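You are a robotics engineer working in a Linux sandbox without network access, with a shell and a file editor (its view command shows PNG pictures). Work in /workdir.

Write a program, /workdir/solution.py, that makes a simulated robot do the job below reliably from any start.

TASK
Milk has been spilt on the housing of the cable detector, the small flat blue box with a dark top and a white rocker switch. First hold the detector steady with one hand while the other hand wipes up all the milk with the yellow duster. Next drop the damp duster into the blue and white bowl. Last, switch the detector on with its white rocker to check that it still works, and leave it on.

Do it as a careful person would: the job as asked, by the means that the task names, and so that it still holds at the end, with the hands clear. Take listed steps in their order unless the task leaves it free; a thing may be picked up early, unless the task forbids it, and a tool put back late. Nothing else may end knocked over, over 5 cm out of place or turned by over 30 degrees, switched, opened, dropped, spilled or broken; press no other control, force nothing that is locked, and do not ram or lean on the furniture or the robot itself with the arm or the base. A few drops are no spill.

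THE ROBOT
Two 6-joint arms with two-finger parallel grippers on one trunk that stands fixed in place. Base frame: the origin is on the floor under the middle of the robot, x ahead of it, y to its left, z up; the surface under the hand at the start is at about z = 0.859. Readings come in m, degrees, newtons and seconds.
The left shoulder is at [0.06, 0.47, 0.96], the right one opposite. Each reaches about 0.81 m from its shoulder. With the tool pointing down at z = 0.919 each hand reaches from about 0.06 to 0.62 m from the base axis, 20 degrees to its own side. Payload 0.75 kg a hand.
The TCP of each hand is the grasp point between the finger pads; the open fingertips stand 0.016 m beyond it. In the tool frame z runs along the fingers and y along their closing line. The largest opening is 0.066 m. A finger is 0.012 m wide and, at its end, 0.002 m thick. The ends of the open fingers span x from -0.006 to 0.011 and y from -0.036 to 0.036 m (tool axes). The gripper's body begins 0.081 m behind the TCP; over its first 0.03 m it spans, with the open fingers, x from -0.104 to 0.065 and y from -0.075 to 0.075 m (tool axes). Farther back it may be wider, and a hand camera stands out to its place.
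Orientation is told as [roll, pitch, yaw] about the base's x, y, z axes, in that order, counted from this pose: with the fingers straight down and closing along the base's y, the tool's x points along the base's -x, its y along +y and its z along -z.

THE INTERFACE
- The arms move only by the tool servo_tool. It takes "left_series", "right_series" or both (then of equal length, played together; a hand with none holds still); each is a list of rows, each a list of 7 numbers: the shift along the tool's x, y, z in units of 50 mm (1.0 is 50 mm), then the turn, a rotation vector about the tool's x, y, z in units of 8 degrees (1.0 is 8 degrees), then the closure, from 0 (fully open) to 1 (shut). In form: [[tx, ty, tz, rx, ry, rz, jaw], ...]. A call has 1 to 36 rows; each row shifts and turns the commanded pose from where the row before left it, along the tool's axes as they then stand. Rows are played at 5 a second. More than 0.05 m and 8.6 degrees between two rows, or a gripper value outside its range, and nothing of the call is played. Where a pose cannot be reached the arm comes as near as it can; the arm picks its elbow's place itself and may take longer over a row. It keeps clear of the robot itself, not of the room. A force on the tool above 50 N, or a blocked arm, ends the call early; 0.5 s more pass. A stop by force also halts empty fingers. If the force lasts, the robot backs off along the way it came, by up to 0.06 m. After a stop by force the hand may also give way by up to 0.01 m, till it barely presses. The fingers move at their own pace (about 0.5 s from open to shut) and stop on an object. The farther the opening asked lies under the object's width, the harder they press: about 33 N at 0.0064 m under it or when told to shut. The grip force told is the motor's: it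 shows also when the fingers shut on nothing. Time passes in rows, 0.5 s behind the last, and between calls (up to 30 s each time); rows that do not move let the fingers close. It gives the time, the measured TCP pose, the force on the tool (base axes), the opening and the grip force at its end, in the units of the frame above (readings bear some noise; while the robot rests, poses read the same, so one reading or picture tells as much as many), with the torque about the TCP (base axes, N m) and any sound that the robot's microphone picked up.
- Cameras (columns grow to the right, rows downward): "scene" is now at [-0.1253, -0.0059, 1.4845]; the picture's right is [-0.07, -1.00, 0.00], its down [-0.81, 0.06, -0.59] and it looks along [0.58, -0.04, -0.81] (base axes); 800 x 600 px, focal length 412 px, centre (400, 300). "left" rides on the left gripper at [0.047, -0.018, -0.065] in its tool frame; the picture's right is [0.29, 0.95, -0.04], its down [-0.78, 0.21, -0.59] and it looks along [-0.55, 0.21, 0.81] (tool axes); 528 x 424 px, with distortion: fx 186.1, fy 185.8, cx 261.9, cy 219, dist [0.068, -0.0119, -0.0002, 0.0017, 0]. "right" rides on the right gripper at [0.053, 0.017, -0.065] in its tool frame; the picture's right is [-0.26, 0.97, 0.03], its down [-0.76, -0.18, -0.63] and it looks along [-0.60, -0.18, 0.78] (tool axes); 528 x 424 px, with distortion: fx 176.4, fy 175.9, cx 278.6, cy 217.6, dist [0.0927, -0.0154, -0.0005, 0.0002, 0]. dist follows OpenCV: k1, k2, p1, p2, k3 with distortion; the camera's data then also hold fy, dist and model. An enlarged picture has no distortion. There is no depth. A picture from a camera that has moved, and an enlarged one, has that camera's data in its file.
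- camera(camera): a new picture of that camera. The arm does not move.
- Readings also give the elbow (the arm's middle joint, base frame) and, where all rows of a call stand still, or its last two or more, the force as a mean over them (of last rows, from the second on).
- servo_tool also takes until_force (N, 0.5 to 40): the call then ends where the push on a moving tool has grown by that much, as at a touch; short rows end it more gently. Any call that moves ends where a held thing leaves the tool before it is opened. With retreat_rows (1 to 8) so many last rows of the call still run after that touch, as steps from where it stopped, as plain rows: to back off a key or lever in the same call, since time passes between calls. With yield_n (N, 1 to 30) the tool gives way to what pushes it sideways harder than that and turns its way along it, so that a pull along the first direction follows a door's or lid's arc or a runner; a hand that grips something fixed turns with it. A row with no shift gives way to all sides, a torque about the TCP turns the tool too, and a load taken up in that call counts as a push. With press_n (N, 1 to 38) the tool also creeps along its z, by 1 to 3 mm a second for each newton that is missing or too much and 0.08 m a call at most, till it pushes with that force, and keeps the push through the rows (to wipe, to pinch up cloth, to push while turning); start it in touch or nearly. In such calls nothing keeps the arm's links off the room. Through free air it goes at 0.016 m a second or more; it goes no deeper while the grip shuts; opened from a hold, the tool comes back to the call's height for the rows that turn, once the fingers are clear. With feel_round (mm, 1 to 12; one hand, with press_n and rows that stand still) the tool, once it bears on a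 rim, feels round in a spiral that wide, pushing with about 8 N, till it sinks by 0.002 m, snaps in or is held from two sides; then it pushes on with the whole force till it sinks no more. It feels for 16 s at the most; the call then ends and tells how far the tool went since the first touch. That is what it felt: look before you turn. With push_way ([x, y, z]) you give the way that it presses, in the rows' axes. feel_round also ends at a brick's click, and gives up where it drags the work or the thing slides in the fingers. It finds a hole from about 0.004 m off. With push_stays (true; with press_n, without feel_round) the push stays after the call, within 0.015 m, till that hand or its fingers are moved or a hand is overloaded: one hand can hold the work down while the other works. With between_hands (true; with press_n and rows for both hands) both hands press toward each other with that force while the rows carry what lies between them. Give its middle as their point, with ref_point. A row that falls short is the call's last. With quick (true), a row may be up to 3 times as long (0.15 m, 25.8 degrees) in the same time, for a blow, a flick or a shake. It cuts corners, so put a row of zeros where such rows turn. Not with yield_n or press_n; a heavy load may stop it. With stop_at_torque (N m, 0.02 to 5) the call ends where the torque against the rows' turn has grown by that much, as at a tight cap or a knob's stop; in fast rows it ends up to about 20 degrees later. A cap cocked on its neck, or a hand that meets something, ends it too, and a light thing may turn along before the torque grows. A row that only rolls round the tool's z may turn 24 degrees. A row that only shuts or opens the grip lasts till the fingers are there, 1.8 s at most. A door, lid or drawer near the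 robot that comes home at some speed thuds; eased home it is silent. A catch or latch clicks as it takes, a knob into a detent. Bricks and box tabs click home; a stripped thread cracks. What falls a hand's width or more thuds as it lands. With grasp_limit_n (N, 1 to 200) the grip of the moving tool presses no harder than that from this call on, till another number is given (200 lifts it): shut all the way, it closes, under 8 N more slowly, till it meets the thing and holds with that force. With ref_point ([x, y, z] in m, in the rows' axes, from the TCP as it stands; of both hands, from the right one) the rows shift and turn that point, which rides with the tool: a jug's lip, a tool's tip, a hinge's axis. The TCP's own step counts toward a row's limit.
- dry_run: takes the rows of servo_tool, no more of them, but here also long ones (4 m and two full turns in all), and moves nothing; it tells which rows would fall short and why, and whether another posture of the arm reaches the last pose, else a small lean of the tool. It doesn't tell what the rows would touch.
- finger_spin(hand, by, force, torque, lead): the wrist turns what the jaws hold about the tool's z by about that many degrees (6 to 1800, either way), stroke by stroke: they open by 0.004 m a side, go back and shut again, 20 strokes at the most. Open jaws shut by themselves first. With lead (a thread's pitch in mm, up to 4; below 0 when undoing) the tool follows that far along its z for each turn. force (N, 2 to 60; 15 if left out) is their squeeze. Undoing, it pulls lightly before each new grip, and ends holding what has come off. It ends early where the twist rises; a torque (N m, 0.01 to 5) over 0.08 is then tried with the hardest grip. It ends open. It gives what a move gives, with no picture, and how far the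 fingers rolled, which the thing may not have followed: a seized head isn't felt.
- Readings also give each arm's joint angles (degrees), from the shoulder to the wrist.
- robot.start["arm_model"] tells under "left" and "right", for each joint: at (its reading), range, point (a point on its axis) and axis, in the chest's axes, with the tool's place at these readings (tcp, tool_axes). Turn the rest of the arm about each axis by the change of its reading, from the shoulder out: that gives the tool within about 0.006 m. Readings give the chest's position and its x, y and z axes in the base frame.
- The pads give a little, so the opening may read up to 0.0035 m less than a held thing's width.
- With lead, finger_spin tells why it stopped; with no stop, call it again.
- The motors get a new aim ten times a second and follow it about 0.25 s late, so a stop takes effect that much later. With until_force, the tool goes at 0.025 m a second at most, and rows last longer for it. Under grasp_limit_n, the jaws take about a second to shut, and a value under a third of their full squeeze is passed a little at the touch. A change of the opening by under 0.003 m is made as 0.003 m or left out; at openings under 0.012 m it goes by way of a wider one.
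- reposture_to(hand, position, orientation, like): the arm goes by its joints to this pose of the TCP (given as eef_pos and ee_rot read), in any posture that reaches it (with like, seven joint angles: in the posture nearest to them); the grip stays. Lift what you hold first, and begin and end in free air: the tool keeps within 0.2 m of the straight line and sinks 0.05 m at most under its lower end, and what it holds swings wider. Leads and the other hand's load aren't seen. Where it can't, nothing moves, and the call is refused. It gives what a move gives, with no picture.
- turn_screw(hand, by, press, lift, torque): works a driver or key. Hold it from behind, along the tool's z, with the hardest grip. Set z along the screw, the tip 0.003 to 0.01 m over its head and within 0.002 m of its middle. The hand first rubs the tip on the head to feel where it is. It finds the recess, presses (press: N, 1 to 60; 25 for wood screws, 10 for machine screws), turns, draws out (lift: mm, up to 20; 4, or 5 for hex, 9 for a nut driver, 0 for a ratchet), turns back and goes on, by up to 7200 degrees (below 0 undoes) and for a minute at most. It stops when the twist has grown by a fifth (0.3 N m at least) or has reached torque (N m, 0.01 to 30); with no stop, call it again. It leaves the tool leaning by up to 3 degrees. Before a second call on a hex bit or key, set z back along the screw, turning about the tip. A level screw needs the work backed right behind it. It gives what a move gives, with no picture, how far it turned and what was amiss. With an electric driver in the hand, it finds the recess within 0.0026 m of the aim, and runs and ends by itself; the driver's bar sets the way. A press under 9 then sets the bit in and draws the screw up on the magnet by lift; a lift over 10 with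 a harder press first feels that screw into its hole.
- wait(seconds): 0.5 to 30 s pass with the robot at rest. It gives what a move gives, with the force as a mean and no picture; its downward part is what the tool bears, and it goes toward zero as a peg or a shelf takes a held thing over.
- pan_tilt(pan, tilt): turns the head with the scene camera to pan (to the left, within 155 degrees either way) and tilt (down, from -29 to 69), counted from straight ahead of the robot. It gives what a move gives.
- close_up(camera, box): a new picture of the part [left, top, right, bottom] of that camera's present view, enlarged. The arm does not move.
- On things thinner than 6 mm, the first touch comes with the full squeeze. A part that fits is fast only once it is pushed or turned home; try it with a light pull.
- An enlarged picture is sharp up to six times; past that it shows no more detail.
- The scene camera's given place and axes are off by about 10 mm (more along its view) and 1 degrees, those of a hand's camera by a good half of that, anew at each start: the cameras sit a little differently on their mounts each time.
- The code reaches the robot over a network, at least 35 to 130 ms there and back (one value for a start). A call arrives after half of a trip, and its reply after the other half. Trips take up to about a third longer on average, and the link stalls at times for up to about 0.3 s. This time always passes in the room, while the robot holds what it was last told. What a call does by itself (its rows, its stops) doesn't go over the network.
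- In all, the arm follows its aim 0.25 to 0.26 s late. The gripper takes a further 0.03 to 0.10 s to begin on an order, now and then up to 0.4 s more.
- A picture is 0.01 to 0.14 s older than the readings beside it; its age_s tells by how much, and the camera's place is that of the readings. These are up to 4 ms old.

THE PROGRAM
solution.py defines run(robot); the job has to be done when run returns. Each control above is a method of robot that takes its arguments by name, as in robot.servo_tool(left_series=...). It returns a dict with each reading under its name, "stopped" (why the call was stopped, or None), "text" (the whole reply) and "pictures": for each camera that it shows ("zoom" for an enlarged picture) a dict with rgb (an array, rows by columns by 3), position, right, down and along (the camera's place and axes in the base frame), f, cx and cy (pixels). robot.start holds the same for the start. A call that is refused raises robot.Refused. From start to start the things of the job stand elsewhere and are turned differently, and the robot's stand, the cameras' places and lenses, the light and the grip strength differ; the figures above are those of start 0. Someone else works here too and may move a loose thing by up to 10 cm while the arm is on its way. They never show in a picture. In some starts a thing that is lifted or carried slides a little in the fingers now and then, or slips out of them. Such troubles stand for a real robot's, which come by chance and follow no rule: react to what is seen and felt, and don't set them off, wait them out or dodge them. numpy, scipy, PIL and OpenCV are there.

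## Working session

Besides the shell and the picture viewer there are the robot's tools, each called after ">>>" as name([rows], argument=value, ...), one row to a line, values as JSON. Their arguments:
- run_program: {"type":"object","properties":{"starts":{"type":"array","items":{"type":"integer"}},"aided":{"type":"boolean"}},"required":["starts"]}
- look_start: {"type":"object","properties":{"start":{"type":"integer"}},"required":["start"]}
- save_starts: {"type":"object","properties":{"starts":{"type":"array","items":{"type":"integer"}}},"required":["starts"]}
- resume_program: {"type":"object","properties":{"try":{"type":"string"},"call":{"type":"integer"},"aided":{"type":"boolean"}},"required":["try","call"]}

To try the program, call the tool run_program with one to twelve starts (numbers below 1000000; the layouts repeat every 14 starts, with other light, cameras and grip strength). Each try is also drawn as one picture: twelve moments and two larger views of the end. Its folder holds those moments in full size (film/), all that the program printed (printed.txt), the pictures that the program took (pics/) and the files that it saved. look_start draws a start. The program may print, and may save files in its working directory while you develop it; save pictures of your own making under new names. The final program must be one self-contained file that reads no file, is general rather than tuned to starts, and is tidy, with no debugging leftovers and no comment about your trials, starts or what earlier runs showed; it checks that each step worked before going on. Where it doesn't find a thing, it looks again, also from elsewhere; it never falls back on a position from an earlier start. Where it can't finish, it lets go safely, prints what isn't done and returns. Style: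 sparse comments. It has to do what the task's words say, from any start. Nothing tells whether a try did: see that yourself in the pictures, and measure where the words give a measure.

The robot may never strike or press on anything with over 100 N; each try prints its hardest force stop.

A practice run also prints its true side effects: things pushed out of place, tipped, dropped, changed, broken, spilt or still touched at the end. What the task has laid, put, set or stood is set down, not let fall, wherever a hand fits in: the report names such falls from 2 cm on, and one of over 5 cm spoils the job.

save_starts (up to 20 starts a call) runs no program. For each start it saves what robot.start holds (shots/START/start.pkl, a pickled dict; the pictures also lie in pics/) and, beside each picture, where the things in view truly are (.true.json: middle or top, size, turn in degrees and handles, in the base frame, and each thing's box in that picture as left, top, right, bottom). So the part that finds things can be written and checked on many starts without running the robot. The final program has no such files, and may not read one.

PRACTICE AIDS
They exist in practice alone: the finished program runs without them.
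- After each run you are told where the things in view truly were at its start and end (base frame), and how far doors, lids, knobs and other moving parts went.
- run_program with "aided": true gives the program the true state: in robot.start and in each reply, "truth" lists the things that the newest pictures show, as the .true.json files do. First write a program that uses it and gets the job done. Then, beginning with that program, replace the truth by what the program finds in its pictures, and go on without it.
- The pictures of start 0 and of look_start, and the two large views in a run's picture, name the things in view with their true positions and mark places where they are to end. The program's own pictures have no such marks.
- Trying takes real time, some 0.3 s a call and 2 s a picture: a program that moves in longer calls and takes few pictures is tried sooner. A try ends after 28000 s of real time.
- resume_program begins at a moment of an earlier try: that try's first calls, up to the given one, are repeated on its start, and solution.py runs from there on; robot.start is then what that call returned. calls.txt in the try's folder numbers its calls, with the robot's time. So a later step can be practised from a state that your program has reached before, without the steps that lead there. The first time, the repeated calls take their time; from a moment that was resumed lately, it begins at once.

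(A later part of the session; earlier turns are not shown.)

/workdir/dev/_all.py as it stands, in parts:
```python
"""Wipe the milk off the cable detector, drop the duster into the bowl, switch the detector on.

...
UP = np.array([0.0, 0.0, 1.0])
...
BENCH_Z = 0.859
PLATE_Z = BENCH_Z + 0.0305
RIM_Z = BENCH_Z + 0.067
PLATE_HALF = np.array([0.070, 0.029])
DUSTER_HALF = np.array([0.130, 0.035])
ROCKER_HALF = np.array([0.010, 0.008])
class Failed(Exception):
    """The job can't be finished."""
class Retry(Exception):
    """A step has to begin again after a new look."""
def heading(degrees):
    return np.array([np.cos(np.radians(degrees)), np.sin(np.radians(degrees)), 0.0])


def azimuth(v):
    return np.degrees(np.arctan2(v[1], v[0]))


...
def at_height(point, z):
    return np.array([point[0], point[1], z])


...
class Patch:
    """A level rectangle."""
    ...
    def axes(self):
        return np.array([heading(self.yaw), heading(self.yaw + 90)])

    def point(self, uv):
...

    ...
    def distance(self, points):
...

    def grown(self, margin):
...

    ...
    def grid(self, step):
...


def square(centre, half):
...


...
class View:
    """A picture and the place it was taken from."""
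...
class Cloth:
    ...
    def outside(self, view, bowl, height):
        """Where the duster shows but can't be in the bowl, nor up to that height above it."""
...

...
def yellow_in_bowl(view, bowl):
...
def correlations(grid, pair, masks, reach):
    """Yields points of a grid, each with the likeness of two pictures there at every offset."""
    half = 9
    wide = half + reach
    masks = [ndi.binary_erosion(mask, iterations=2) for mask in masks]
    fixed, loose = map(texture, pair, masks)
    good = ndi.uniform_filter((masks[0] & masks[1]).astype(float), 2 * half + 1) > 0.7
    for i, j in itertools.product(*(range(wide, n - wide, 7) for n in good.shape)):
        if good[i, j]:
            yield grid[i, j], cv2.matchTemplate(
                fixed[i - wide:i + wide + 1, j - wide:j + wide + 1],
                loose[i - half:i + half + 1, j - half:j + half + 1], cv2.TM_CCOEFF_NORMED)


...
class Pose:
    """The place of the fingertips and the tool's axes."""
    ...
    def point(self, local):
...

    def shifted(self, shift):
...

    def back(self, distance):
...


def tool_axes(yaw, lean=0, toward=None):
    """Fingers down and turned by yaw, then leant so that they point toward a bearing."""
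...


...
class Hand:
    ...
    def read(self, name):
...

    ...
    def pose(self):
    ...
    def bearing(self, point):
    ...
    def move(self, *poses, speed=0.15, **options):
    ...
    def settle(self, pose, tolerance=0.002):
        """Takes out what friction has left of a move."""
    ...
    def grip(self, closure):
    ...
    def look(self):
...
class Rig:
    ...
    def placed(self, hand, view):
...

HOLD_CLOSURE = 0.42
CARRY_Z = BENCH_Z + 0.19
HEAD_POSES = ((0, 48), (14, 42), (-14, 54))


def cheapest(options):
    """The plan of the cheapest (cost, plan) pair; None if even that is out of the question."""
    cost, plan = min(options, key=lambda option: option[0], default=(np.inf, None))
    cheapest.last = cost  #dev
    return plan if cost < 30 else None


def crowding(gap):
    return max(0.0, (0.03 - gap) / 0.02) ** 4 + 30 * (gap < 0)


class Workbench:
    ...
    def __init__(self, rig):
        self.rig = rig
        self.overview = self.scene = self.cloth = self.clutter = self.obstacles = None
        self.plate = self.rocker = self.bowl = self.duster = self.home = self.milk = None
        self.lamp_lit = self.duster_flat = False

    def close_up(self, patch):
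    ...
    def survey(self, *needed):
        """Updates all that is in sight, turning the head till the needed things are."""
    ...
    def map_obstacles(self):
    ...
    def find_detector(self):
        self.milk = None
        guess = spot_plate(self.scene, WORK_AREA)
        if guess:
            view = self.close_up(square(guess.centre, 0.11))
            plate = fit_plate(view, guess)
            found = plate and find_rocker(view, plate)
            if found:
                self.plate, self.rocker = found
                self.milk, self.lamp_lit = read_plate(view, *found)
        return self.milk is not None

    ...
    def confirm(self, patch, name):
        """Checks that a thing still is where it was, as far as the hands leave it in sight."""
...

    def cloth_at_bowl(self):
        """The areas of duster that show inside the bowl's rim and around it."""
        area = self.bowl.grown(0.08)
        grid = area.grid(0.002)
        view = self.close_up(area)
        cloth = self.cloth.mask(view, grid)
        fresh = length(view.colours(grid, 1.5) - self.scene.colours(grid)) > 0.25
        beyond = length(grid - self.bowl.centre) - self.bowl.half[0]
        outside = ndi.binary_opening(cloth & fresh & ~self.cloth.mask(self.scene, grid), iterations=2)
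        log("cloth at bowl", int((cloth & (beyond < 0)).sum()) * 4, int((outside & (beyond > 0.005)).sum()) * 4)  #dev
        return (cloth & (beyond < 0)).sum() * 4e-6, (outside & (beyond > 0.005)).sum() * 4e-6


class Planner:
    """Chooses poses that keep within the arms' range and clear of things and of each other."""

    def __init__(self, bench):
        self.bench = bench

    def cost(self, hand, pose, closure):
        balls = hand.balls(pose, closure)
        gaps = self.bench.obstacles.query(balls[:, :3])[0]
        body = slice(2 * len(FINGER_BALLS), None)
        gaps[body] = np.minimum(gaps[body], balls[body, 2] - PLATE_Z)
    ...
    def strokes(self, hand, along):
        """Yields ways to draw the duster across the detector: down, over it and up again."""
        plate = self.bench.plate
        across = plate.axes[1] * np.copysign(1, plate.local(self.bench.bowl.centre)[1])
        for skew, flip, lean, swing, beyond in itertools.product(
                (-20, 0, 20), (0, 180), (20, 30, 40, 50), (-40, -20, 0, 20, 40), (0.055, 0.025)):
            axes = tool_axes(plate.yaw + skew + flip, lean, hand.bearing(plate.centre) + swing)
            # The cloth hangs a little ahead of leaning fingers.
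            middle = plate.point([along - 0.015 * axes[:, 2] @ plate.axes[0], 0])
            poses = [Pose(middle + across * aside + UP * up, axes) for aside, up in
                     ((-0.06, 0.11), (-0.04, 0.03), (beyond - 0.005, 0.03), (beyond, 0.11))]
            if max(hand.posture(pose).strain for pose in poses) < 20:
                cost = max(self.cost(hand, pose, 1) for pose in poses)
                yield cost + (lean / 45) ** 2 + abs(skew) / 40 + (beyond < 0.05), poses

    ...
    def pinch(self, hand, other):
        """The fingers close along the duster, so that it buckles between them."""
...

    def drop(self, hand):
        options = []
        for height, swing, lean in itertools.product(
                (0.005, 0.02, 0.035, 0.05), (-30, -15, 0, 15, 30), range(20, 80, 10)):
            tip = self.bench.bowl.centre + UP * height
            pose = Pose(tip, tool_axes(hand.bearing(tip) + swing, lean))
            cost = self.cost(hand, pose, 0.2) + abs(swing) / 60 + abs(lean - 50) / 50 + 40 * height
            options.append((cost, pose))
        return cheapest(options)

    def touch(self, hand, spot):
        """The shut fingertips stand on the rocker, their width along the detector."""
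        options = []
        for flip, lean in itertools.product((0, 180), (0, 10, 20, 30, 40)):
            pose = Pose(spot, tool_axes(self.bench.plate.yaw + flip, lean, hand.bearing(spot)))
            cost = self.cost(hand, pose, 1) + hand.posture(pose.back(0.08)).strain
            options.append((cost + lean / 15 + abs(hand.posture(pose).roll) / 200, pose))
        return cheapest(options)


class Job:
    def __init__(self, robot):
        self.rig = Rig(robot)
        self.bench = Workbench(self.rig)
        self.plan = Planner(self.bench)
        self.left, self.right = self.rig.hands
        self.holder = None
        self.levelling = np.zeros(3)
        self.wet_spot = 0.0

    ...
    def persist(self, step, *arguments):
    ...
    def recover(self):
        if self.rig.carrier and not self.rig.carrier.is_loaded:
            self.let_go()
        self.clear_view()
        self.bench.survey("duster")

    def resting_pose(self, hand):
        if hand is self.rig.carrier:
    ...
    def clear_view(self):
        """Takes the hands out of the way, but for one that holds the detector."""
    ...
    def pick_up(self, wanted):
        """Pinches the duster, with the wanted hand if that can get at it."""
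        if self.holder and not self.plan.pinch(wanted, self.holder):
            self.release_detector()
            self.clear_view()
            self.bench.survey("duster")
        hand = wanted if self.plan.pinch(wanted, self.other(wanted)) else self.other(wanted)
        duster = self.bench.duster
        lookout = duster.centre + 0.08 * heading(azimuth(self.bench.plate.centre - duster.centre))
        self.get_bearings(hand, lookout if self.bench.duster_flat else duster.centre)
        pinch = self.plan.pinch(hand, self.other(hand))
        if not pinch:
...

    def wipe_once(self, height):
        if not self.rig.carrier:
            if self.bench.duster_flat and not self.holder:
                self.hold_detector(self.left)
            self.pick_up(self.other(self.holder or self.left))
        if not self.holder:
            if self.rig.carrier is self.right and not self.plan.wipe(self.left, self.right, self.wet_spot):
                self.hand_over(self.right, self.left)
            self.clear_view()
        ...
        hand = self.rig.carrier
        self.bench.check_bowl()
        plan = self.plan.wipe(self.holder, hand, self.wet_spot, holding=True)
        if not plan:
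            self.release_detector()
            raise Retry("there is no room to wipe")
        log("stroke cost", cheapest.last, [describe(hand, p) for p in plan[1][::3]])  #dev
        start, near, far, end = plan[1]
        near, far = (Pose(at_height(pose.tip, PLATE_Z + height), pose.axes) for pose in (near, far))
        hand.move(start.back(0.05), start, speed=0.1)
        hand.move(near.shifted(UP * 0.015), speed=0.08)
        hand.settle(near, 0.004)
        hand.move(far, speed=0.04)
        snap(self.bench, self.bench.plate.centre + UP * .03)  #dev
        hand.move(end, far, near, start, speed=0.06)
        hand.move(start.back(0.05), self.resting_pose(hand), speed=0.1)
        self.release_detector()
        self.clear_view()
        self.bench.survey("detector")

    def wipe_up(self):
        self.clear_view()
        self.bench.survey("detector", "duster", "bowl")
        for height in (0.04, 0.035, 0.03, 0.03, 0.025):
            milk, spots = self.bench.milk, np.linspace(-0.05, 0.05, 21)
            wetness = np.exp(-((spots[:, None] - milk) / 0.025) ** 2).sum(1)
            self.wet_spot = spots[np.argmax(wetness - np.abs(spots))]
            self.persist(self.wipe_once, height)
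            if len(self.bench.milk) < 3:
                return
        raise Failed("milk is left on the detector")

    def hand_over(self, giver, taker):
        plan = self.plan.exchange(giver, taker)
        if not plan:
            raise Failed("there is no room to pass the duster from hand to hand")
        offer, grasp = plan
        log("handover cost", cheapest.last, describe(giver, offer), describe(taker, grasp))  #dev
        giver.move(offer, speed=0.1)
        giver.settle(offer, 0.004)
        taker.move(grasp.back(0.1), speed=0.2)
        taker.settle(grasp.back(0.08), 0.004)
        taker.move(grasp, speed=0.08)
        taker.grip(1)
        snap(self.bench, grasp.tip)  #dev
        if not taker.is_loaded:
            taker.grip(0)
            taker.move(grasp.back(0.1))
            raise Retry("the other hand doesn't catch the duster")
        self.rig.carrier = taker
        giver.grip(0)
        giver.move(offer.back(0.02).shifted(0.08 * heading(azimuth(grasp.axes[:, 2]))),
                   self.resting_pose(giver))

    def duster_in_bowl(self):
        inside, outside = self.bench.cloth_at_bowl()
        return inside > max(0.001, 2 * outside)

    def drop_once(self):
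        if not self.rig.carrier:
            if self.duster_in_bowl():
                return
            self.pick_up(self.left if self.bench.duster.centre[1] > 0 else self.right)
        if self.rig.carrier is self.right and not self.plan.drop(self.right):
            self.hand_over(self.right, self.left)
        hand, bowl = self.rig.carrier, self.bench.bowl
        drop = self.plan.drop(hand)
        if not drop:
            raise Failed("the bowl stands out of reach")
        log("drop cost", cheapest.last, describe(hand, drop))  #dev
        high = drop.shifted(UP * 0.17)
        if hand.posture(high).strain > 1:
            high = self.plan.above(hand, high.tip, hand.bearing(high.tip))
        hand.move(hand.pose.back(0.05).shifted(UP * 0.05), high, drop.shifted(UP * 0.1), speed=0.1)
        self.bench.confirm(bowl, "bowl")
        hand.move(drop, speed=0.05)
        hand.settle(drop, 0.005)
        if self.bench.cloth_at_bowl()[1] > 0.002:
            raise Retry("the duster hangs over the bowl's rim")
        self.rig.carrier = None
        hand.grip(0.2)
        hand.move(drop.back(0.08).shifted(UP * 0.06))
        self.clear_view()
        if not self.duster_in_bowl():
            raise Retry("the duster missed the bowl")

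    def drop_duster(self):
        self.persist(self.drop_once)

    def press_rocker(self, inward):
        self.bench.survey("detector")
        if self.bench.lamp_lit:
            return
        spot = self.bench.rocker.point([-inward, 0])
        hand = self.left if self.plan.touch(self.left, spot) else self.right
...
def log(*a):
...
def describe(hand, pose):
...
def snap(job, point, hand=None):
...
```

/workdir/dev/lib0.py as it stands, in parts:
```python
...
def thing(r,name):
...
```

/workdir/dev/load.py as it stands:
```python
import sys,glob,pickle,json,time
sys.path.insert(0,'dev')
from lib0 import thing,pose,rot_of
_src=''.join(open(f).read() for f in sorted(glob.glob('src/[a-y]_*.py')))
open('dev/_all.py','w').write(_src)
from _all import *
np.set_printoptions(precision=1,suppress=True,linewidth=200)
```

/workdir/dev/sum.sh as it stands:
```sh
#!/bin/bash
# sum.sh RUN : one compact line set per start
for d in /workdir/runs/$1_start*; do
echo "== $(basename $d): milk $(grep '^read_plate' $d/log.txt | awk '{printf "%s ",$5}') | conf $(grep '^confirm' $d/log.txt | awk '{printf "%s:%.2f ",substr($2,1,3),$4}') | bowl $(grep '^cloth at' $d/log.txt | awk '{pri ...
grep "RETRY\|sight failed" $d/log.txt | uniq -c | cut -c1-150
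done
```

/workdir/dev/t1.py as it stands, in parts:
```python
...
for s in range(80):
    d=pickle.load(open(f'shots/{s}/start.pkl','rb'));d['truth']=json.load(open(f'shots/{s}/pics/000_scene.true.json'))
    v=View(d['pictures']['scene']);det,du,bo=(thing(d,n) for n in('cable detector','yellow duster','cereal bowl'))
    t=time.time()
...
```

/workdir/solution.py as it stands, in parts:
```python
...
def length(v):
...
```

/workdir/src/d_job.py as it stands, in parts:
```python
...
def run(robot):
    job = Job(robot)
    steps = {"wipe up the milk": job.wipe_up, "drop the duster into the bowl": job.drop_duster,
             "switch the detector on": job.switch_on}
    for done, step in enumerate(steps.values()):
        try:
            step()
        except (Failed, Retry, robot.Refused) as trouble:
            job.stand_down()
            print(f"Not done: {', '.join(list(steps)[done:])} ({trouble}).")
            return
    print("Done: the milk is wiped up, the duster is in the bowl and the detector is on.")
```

```bash
cd /workdir && python3 - <<'E'
p='src/d_job.py';s=open(p).read()
def cut(a,b,new):
    global s
    i=s.index(a);j=s.index(b,i);s=s[:i]+new+s[j:]
s=s.replace("HOLD_CLOSURE = 0.42\n","HOLD_CLOSURE = 0.42\nOVERHANG = 0.015  # how far cloth stands out beyond the fingertips before it hangs down\n")
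cut("\n    def cloth_at_bowl(self):","\n\nclass Planner","")
s=s.replace('''            # The cloth hangs a little ahead of leaning fingers.
            middle = plate.point([along - 0.015 * axes[:, 2] @ plate.axes[0], 0])''','''            middle = plate.point([along - OVERHANG * axes[:, 2] @ plate.axes[0], 0])''')
cut("def cheapest(options):","def crowding",'''def cheapest(options, limit=30):
    """The plan of the cheapest (cost, plan) pair; None if even that costs too much."""
    cost, plan = min(options, key=lambda option: option[0], default=(np.inf, None))
    cheapest.last = cost  #dev
    return plan if cost < limit else None


''')
cut("    def drop(self, hand):","    def touch(",'''    def drop(self, hand, aim, limit=30):
        """A pose that holds the duster clear above the bowl, and one that lets it down into it."""
        options = []
        for height, swing, lean, more in itertools.product(
                (0.005, 0.02, 0.035), (-30, -15, 0, 15, 30), range(20, 80, 10), (0, 15, 30)):
            poses = [Pose(aim + UP * up, tool_axes(hand.bearing(aim) + swing, tilt))
                     for up, tilt in ((0.15, lean + more), (height, lean))]
            poses = [pose.shifted(-OVERHANG * at_height(pose.axes[:, 2], 0)) for pose in poses]
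            cost = sum(self.cost(hand, pose, 0.2) for pose in poses) + 40 * height
            options.append((cost + (abs(swing) + abs(lean - 40) + more) / 50, poses))
        return cheapest(options, limit)

''')
s=s.replace('''        self.levelling = np.zeros(3)
''','''        self.levelling, self.drop_shift = np.zeros((2, 3))
''')
s=s.replace('''        self.clear_view()
        self.bench.survey("duster")

    def resting_pose''','''        self.clear_view()
        self.bench.survey()

    def resting_pose''')
s=s.replace('''        """Pinches the duster, with the wanted hand if that can get at it."""
        if self.holder and not self.plan.pinch(wanted, self.holder):
''','''        """Pinches the duster, with the wanted hand if that can get at it."""
        if not self.bench.duster_seen or (self.holder and not self.plan.pinch(wanted, self.holder)):
''')
s=s.replace("self.lamp_lit = self.duster_flat = False","self.lamp_lit = self.duster_seen = self.duster_flat = False")
s=s.replace('''        if found:
            self.duster_flat = bool(flat)''','''        self.duster_seen = bool(found)
        if found:
            self.duster_flat = bool(flat)''')
s=s.replace("def wipe_once(self, height):","def wipe_once(self, heights):")
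cut("        near, far = (Pose(at_height(pose.tip","        hand.move(start.back(0.05), self.resting_pose",'''        hand.move(start.back(0.05), start, speed=0.1)
        for height in heights:
            near.tip[2] = far.tip[2] = PLATE_Z + height
            hand.move(near.shifted(UP * 0.015), speed=0.08)
            hand.settle(near, 0.004)
            hand.move(far, speed=0.04)
            snap(self.bench, self.bench.plate.centre + UP * .03)  #dev
            hand.move(end, far, near, start, speed=0.06)
''')
cut("        for height in (0.04, 0.035, 0.03, 0.03, 0.025):","    def hand_over",'''        for heights in ((0.04, 0.033), (0.035, 0.03), (0.045, 0.03), (0.03, 0.025)):
            milk, spots = self.bench.milk, np.linspace(-0.05, 0.05, 21)
            wetness = np.exp(-((spots[:, None] - milk) / 0.025) ** 2).sum(1)
            self.wet_spot = spots[np.argmax(wetness - np.abs(spots))]
            self.persist(self.wipe_once, heights)
            if len(self.bench.milk) < 3:
                return
        if len(self.bench.milk) > 15:
            raise Failed("milk is left on the detector")
        print("A speck on the detector doesn't come off.")

''')
cut("    def duster_in_bowl(self):","    def drop_duster",'''    def duster_in_bowl(self):
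        bowl, hand = self.bench.bowl, self.left
        view = self.bench.close_up(bowl.grown(0.08))
        if len(self.bench.cloth.outside(view, bowl, 0.03)) > 500:
            return False
        if yellow_in_bowl(view, bowl) and not FAULT.get("hidden"):  #dev
            return True  #dev
        if not FAULT and yellow_in_bowl(view, bowl):
            return True
        # The near wall can hide it from the head.
        hand.move(self.plan.drop(hand, bowl.centre, np.inf)[1].back(0.05).shifted(UP * 0.06))
        view = self.rig.placed(hand, hand.look())
        self.clear_view()
        return yellow_in_bowl(view, bowl)

    def drop_once(self):
        if not self.rig.carrier:
            if self.duster_in_bowl():
                return
            self.pick_up(self.left if self.bench.duster.centre[1] > 0 else self.right)
        bowl = self.bench.bowl
        aim = bowl.centre + self.drop_shift
        if self.rig.carrier is self.right and not self.plan.drop(self.right, aim, 4):
            self.hand_over(self.right, self.left)
        hand = self.rig.carrier
        plan = self.plan.drop(hand, aim)
        if not plan:
            raise Failed("the bowl stands out of reach")
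        high, low = plan
        log("drop cost", cheapest.last, describe(hand, low), describe(hand, high))  #dev
        hand.move(hand.pose.back(0.05).shifted(UP * 0.03), high, speed=0.1)
        self.bench.confirm(bowl, "bowl")
        hand.move(low, speed=0.05)
        hand.settle(low, 0.005)
        stray = self.bench.cloth.outside(self.bench.close_up(bowl.grown(0.08)), bowl, 0.08)
        log("cloth at bowl", len(stray))  #dev
        if len(stray) > 500:
            self.drop_shift -= 0.15 * stray.mean(0)
            raise Retry("the duster hangs over the bowl's rim")
        self.rig.carrier = None
        hand.grip(0.2)
        hand.move(low.back(0.08).shifted(UP * 0.06))
        self.clear_view()
        if not self.duster_in_bowl():
            raise Retry("the duster missed the bowl")

''')
s=s.replace('''        if yellow_in_bowl(view, bowl) and not FAULT.get("hidden"):  #dev
            return True  #dev
        if not FAULT and yellow_in_bowl(view, bowl):
''','''        view = fault_hide(view)  #dev
        if yellow_in_bowl(view, bowl):
''')
open(p,'w').write(s)
E
cat > dev/t6.py <<'E'
from load import *
import _all
_all.log=lambda *a:None
class Fake: pass
rng=np.random.default_rng(int(sys.argv[2]) if len(sys.argv)>2 else 0)
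what=sys.argv[1] if len(sys.argv)>1 else ''
for s in range(14):
    d=pickle.load(open(f'shots/{s}/start.pkl','rb'));d['truth']=json.load(open(f'shots/{s}/pics/000_scene.true.json'))
    r=Fake();r.start=d;j=Job(r);b=j.bench
    det,du,bo,sw=(thing(d,n) for n in('cable detector','yellow duster','cereal bowl','cable detector switch'))
    while True:
        sh=heading(rng.uniform(0,360))*rng.uniform(.06,.1)
        c=at_height(det['centre'],PLATE_Z);b.plate=Patch(c+sh*(what=='det'),azimuth(np.array(sw['centre'])-c),PLATE_HALF)
        b.rocker=Patch(b.plate.point([.046,0])+UP*.0065,b.plate.yaw,ROCKER_HALF)
        b.home=Patch(at_height(du['centre'],BENCH_Z+.003),90.,DUSTER_HALF);b.duster=replace(b.home,centre=b.home.centre+sh*(what=='dus'))
        b.bowl=square(at_height(bo['centre'],RIM_Z)+sh*(what=='bowl'),bo['size'][0]/2)
        vice=Patch(b.home.centre+[.225,-.03,0],0.,np.array([.05,.13]))
        pts=b.plate.grown(.01).grid(.01)
        if b.duster.distance(pts).min()>-.005 and b.plate.distance(b.bowl.centre)>b.bowl.half[0]+.01 and vice.distance(pts).min()>0 and vice.distance(b.bowl.centre)>.08 and b.duster.centre[1]>b.home.centre[1]-.03 and b.duster.distance(b.bowl.centre)>.08:break
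    b.scene=View(d['pictures']['scene'])
    b.clutter=np.vstack([vice.grid(.01).reshape(-1,3)+UP*h for h in np.arange(0,.07,.01)]+[Patch(vice.centre-[0,.07,0],0.,np.array([.05,.06])).grid(.01).reshape(-1,3)+UP*h for h in np.arange(0,.13,.01)]);b.map_obstacles()
    out=[];t=time.time()
    def c(name,f,*a):
        f(*a);out.append('%s %s'%(name,'%4.1f'%cheapest.last if cheapest.last<30 else ' XXX'))
    c('wipe',j.plan.wipe,j.left,j.right,.005);c('rev',j.plan.wipe,j.right,j.left,.005)
    c('pinch',j.plan.pinch,j.right,j.left);c('ho',j.plan.exchange,j.right,j.left)
    c('dropL',j.plan.drop,j.left,b.bowl.centre);c('R',j.plan.drop,j.right,b.bowl.centre)
    c('touchL',j.plan.touch,j.left,b.rocker.centre);c('R',j.plan.touch,j.right,b.rocker.centre)
    print('%2d'%s,*out,'t %.1f'%(time.time()-t),sh[:2]*1e3 if what else '')
E
for w in "" det bowl dus; do echo "-- $w"; python3 dev/t6.py $w; done
```

```text
-- 
 0 wipe  3.4 rev  5.9 pinch  0.2 ho  3.5 dropL  0.3 R  XXX touchL  0.1 R  1.7 t 2.9 
 1 wipe  2.3 rev  2.1 pinch  0.3 ho  3.2 dropL  0.2 R 27.5 touchL  0.0 R  1.7 t 2.3 
 2 wipe  3.4 rev  2.3 pinch  0.3 ho  3.4 dropL  0.4 R  1.0 touchL  0.3 R  0.7 t 3.8 
 3 wipe  2.6 rev 19.5 pinch  0.2 ho  3.3 dropL  0.5 R  XXX touchL  0.1 R  1.7 t 3.1 
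 4 wipe  1.0 rev  1.9 pinch  0.3 ho  3.3 dropL  0.3 R  4.2 touchL  0.3 R  0.8 t 3.7 
 5 wipe  5.5 rev  XXX pinch  0.2 ho  3.5 dropL  0.6 R  XXX touchL  0.0 R  3.1 t 2.1 
 6 wipe  3.3 rev  XXX pinch  0.3 ho  3.5 dropL  0.2 R  1.2 touchL  0.1 R  2.4 t 2.9 
 7 wipe  1.2 rev  1.2 pinch  0.3 ho  3.3 dropL  0.4 R  1.0 touchL  0.2 R  2.1 t 3.4 
 8 wipe  3.0 rev  XXX pinch  0.2 ho  3.4 dropL  0.2 R  XXX touchL  0.2 R  1.8 t 2.9 
 9 wipe  1.0 rev  1.2 pinch  0.3 ho  3.4 dropL  0.4 R  1.0 touchL  0.2 R  1.5 t 3.1 
10 wipe  1.8 rev  1.6 pinch  0.3 ho  3.3 dropL  0.4 R  1.0 touchL  0.1 R  1.0 t 3.6 
11 wipe  1.9 rev  1.5 pinch  0.3 ho  3.4 dropL  0.4 R  3.4 touchL  0.0 R  1.6 t 3.2 
12 wipe  1.8 rev  1.5 pinch  0.2 ho  3.3 dropL  0.2 R  XXX touchL  0.1 R  2.9 t 2.5 
13 wipe  3.5 rev  XXX pinch  0.2 ho  3.4 dropL  0.2 R  XXX touchL  0.2 R  1.7 t 4.5 
-- det
 0 wipe  4.2 rev  XXX pinch  0.2 ho  3.7 dropL  0.3 R  XXX touchL  0.7 R  2.5 t 2.6 [58.7 15.4]
 1 wipe  1.9 rev  1.6 pinch  0.3 ho  3.3 dropL  0.2 R 27.5 touchL  0.0 R  0.9 t 3.4 [-93.8 -26.4]
 2 wipe  1.1 rev  2.1 pinch  0.3 ho  4.0 dropL  0.4 R  1.0 touchL  0.3 R  1.5 t 2.6 [-23.6  73.2]
 3 wipe  4.8 rev  XXX pinch  0.2 ho  3.4 dropL  0.5 R  XXX touchL  0.1 R  2.4 t 1.8 [63.9 11.5]
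 4 wipe  4.6 rev  3.4 pinch  0.3 ho  3.9 dropL  0.3 R  4.2 touchL  0.3 R  2.1 t 2.1 [58.7 66.7]
 5 wipe  3.3 rev  XXX pinch  0.2 ho  3.5 dropL  0.6 R  XXX touchL  0.1 R  2.4 t 1.9 [-71.5 -11.5]
 6 wipe  3.0 rev  2.0 pinch  0.3 ho  3.7 dropL  0.2 R  1.2 touchL  0.2 R  2.3 t 2.6 [-95.2   8.5]
 7 wipe  1.2 rev  1.5 pinch  0.3 ho  3.9 dropL  0.4 R  1.0 touchL  0.2 R  3.3 t 3.1 [-74.3  60.2]
 8 wipe 14.3 rev  XXX pinch  0.2 ho  4.1 dropL  0.2 R  XXX touchL  0.1 R  3.1 t 1.6 [12.1 84.1]
 9 wipe  2.1 rev  1.9 pinch  0.3 ho  3.2 dropL  0.4 R  1.0 touchL  0.8 R  0.8 t 4.4 [ 44.5 -43.7]
10 wipe  2.3 rev  1.6 pinch  0.3 ho  3.8 dropL  0.4 R  1.0 touchL  0.0 R  1.6 t 2.9 [-34.   56.6]
11 wipe  1.8 rev  1.6 pinch  0.3 ho  3.7 dropL  0.4 R  3.4 touchL  0.0 R  1.0 t 3.2 [-87.4  28.2]
12 wipe  4.5 rev  4.0 pinch  0.2 ho  3.7 dropL  0.2 R  XXX touchL  0.2 R  XXX t 2.5 [ 7.5 61.6]
13 wipe  3.3 rev  XXX pinch  0.2 ho  3.7 dropL  0.2 R  XXX touchL  0.2 R  1.8 t 2.6 [-56.1  38.3]
-- bowl
 0 wipe  3.4 rev  XXX pinch  0.2 ho  3.5 dropL  0.3 R  1.3 touchL  0.1 R  1.7 t 2.7 [-46.2 -53.7]
 1 wipe  2.3 rev  2.1 pinch  0.3 ho  3.2 dropL  0.2 R  XXX touchL  0.0 R  1.7 t 2.3 [58.7 15.4]
 2 wipe  1.1 rev  2.2 pinch  0.3 ho  3.4 dropL  0.3 R  0.6 touchL  0.3 R  0.7 t 3.9 [ 24.2 -55. ]
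 3 wipe  2.6 rev 19.5 pinch  0.2 ho  3.3 dropL  1.0 R  XXX touchL  0.1 R  1.7 t 2.5 [ 38.3 -47.9]
 4 wipe  1.0 rev  1.8 pinch  0.3 ho  3.3 dropL  0.2 R  1.3 touchL  0.3 R  0.8 t 3.7 [ -8.5 -66.5]
 5 wipe  5.5 rev  XXX pinch  0.2 ho  3.5 dropL  5.0 R  XXX touchL  0.0 R  3.1 t 2.2 [ 53.3 -61.9]
 6 wipe  3.3 rev  XXX pinch  0.3 ho  3.5 dropL  0.4 R  3.9 touchL  0.1 R  2.4 t 2.1 [-23.6  73.2]
 7 wipe  1.2 rev  1.1 pinch  0.3 ho  3.3 dropL  0.2 R  4.2 touchL  0.2 R  2.1 t 5.1 [63.9 11.5]
 8 wipe  3.0 rev  XXX pinch  0.2 ho  3.4 dropL  0.2 R 16.3 touchL  0.2 R  1.8 t 3.3 [-41.1 -75.4]
 9 wipe  2.5 rev  3.9 pinch  0.3 ho  3.4 dropL  0.4 R  0.5 touchL  0.2 R  1.5 t 3.2 [-56.4 -50. ]
10 wipe  1.8 rev  1.6 pinch  0.3 ho  3.3 dropL  0.2 R 13.7 touchL  0.1 R  1.0 t 4.2 [99.2 -1.7]
11 wipe  1.9 rev  2.1 pinch  0.3 ho  3.4 dropL  0.2 R  0.5 touchL  0.0 R  1.6 t 4.0 [-33.9 -79.1]
12 wipe  1.8 rev  1.5 pinch  0.2 ho  3.3 dropL  0.2 R  4.1 touchL  0.1 R  2.9 t 2.5 [-28.5 -70. ]
13 wipe  3.5 rev  XXX pinch  0.2 ho  3.4 dropL  0.2 R  XXX touchL  0.2 R  1.7 t 2.2 [58.7 66.7]
-- dus
 0 wipe  3.4 rev  5.9 pinch  0.2 ho  3.5 dropL  0.3 R  XXX touchL  0.1 R  1.7 t 2.1 [58.7 15.4]
 1 wipe  2.3 rev  2.1 pinch  0.3 ho  3.2 dropL  0.2 R 27.5 touchL  0.0 R  1.7 t 3.0 [-93.8 -26.4]
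 2 wipe  3.4 rev  2.3 pinch  0.2 ho  3.4 dropL  0.4 R  1.0 touchL  0.3 R  0.7 t 4.2 [63.9 11.5]
 3 wipe  2.6 rev 19.5 pinch  0.4 ho  3.3 dropL  0.5 R  XXX touchL  0.1 R  1.7 t 3.3 [99.2 -1.7]
 4 wipe  1.0 rev  1.9 pinch  0.3 ho  3.3 dropL  0.3 R  4.2 touchL  0.3 R  0.8 t 6.0 [-71.5 -11.5]
 5 wipe  5.5 rev  XXX pinch  0.3 ho  3.5 dropL  0.6 R  XXX touchL  0.0 R  3.1 t 2.1 [-95.2   8.5]
 6 wipe  3.3 rev  XXX pinch  0.7 ho  3.5 dropL  0.2 R  1.2 touchL  0.1 R  2.4 t 2.4 [ 68.  -29.9]
 7 wipe  1.2 rev  1.2 pinch  0.3 ho  3.3 dropL  0.4 R  1.0 touchL  0.2 R  2.1 t 5.1 [-74.3  60.2]
 8 wipe  3.0 rev  XXX pinch  0.2 ho  3.4 dropL  0.2 R  XXX touchL  0.2 R  1.8 t 2.9 [80.6 47. ]
 9 wipe  1.0 rev  1.2 pinch  0.3 ho  3.4 dropL  0.4 R  1.0 touchL  0.2 R  1.5 t 3.8 [-34.   56.6]
10 wipe  1.8 rev  1.6 pinch  0.3 ho  3.3 dropL  0.4 R  1.0 touchL  0.1 R  1.0 t 4.1 [-87.4  28.2]
11 wipe  1.9 rev  1.5 pinch  0.3 ho  3.4 dropL  0.4 R  3.4 touchL  0.0 R  1.6 t 3.9 [-56.1  38.3]
12 wipe  1.8 rev  1.5 pinch  0.3 ho  3.3 dropL  0.2 R  XXX touchL  0.1 R  2.9 t 4.2 [-91.4  35.9]
13 wipe  3.5 rev  XXX pinch  0.3 ho  3.4 dropL  0.2 R  XXX touchL  0.2 R  1.7 t 3.7 [-77.    0.1]
```

```bash
cd /workdir && cat >> src/y_dev.py <<'E'


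FAULT = set()


def arm_faults(robot):
    for place, names in FAULTS:
        if length(np.r_[robot.start["left_eef_pos"], robot.start["right_eef_pos"]] - place) < 0.002:
            FAULT.update(names)
    log("faults", FAULT)


def fault_hide(view):
    if "hidden" in FAULT:
        view = copy.copy(view)
        view.rgb = np.full_like(view.rgb, 120)
    return view


def fault(rig, name):
    if name in FAULT and rig.carrier:
        FAULT.remove(name)
        log("INJECT", name)
        rig.readings = rig.robot.servo_tool(**{rig.carrier.side + "_series": [[0] * 6 + [0.3]] * 5 + [[0] * 6 + [1]] * 3})
E
python3 - <<'E'
p='src/d_job.py';s=open(p).read()
s=s.replace("        hand.move(start.back(0.05), start, speed=0.1)\n","        fault(self.rig, 'lift')  #dev\n        hand.move(start.back(0.05), start, speed=0.1)\n        fault(self.rig, 'start')  #dev\n")
s=s.replace("            hand.move(end, far, near, start, speed=0.06)\n","            fault(self.rig, 'wipe')  #dev\n            hand.move(end, far, near, start, speed=0.06)\n")
s=s.replace("        hand.move(hand.pose.back(0.05).shifted(UP * 0.03), high, speed=0.1)\n","        fault(self.rig, 'carry')  #dev\n        hand.move(hand.pose.back(0.05).shifted(UP * 0.03), high, speed=0.1)\n        fault(self.rig, 'bowl')  #dev\n")
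s=s.replace("    job = Job(robot)\n","    job = Job(robot)\n    arm_faults(robot)  #dev\n")
open(p,'w').write(s)
E
cat > dev/build.sh <<'E'
#!/bin/bash
# build.sh final | build.sh [start:fault,fault ...]
cd /workdir
if [ "$1" = final ]; then cat src/[a-x]_*.py | grep -v '#dev$' > solution.py; else cat src/[a-y]_*.py > solution.py
python3 - "$@" >> solution.py <<'P'
import sys,pickle
out=[]
for a in sys.argv[1:]:
    s,f=a.split(':');d=pickle.load(open(f'shots/{s}/start.pkl','rb'))
    out.append(([float(x) for x in list(d['left_eef_pos'])+list(d['right_eef_pos'])],f.split(',')))
print('\n\nFAULTS =',out)
P
fi
python3 -c "import ast;ast.parse(open('solution.py').read())" && wc -l solution.py
E
sed -i 's/printf "%s\/%s ",$4,$5/printf "%s ",$4/; s/"RETRY\\|sight failed"/"RETRY\\|sight failed\\|INJECT"/' dev/sum.sh
dev/build.sh 15:hidden 16:lift 17:start 18:wipe 22:carry 20:bowl; tail -1 solution.py | cut -c1-200
```

```text
1404 solution.py
FAULTS = [([0.3216, 0.2672, 1.1263, 0.3002, -0.4699, 1.1578], ['hidden']), ([0.3027, 0.1849, 1.1302, 0.279, -0.0799, 1.1291], ['lift']), ([0.2641, 0.121, 1.1293, 0.28, -0.0774, 1.128], ['start']), ([0
```

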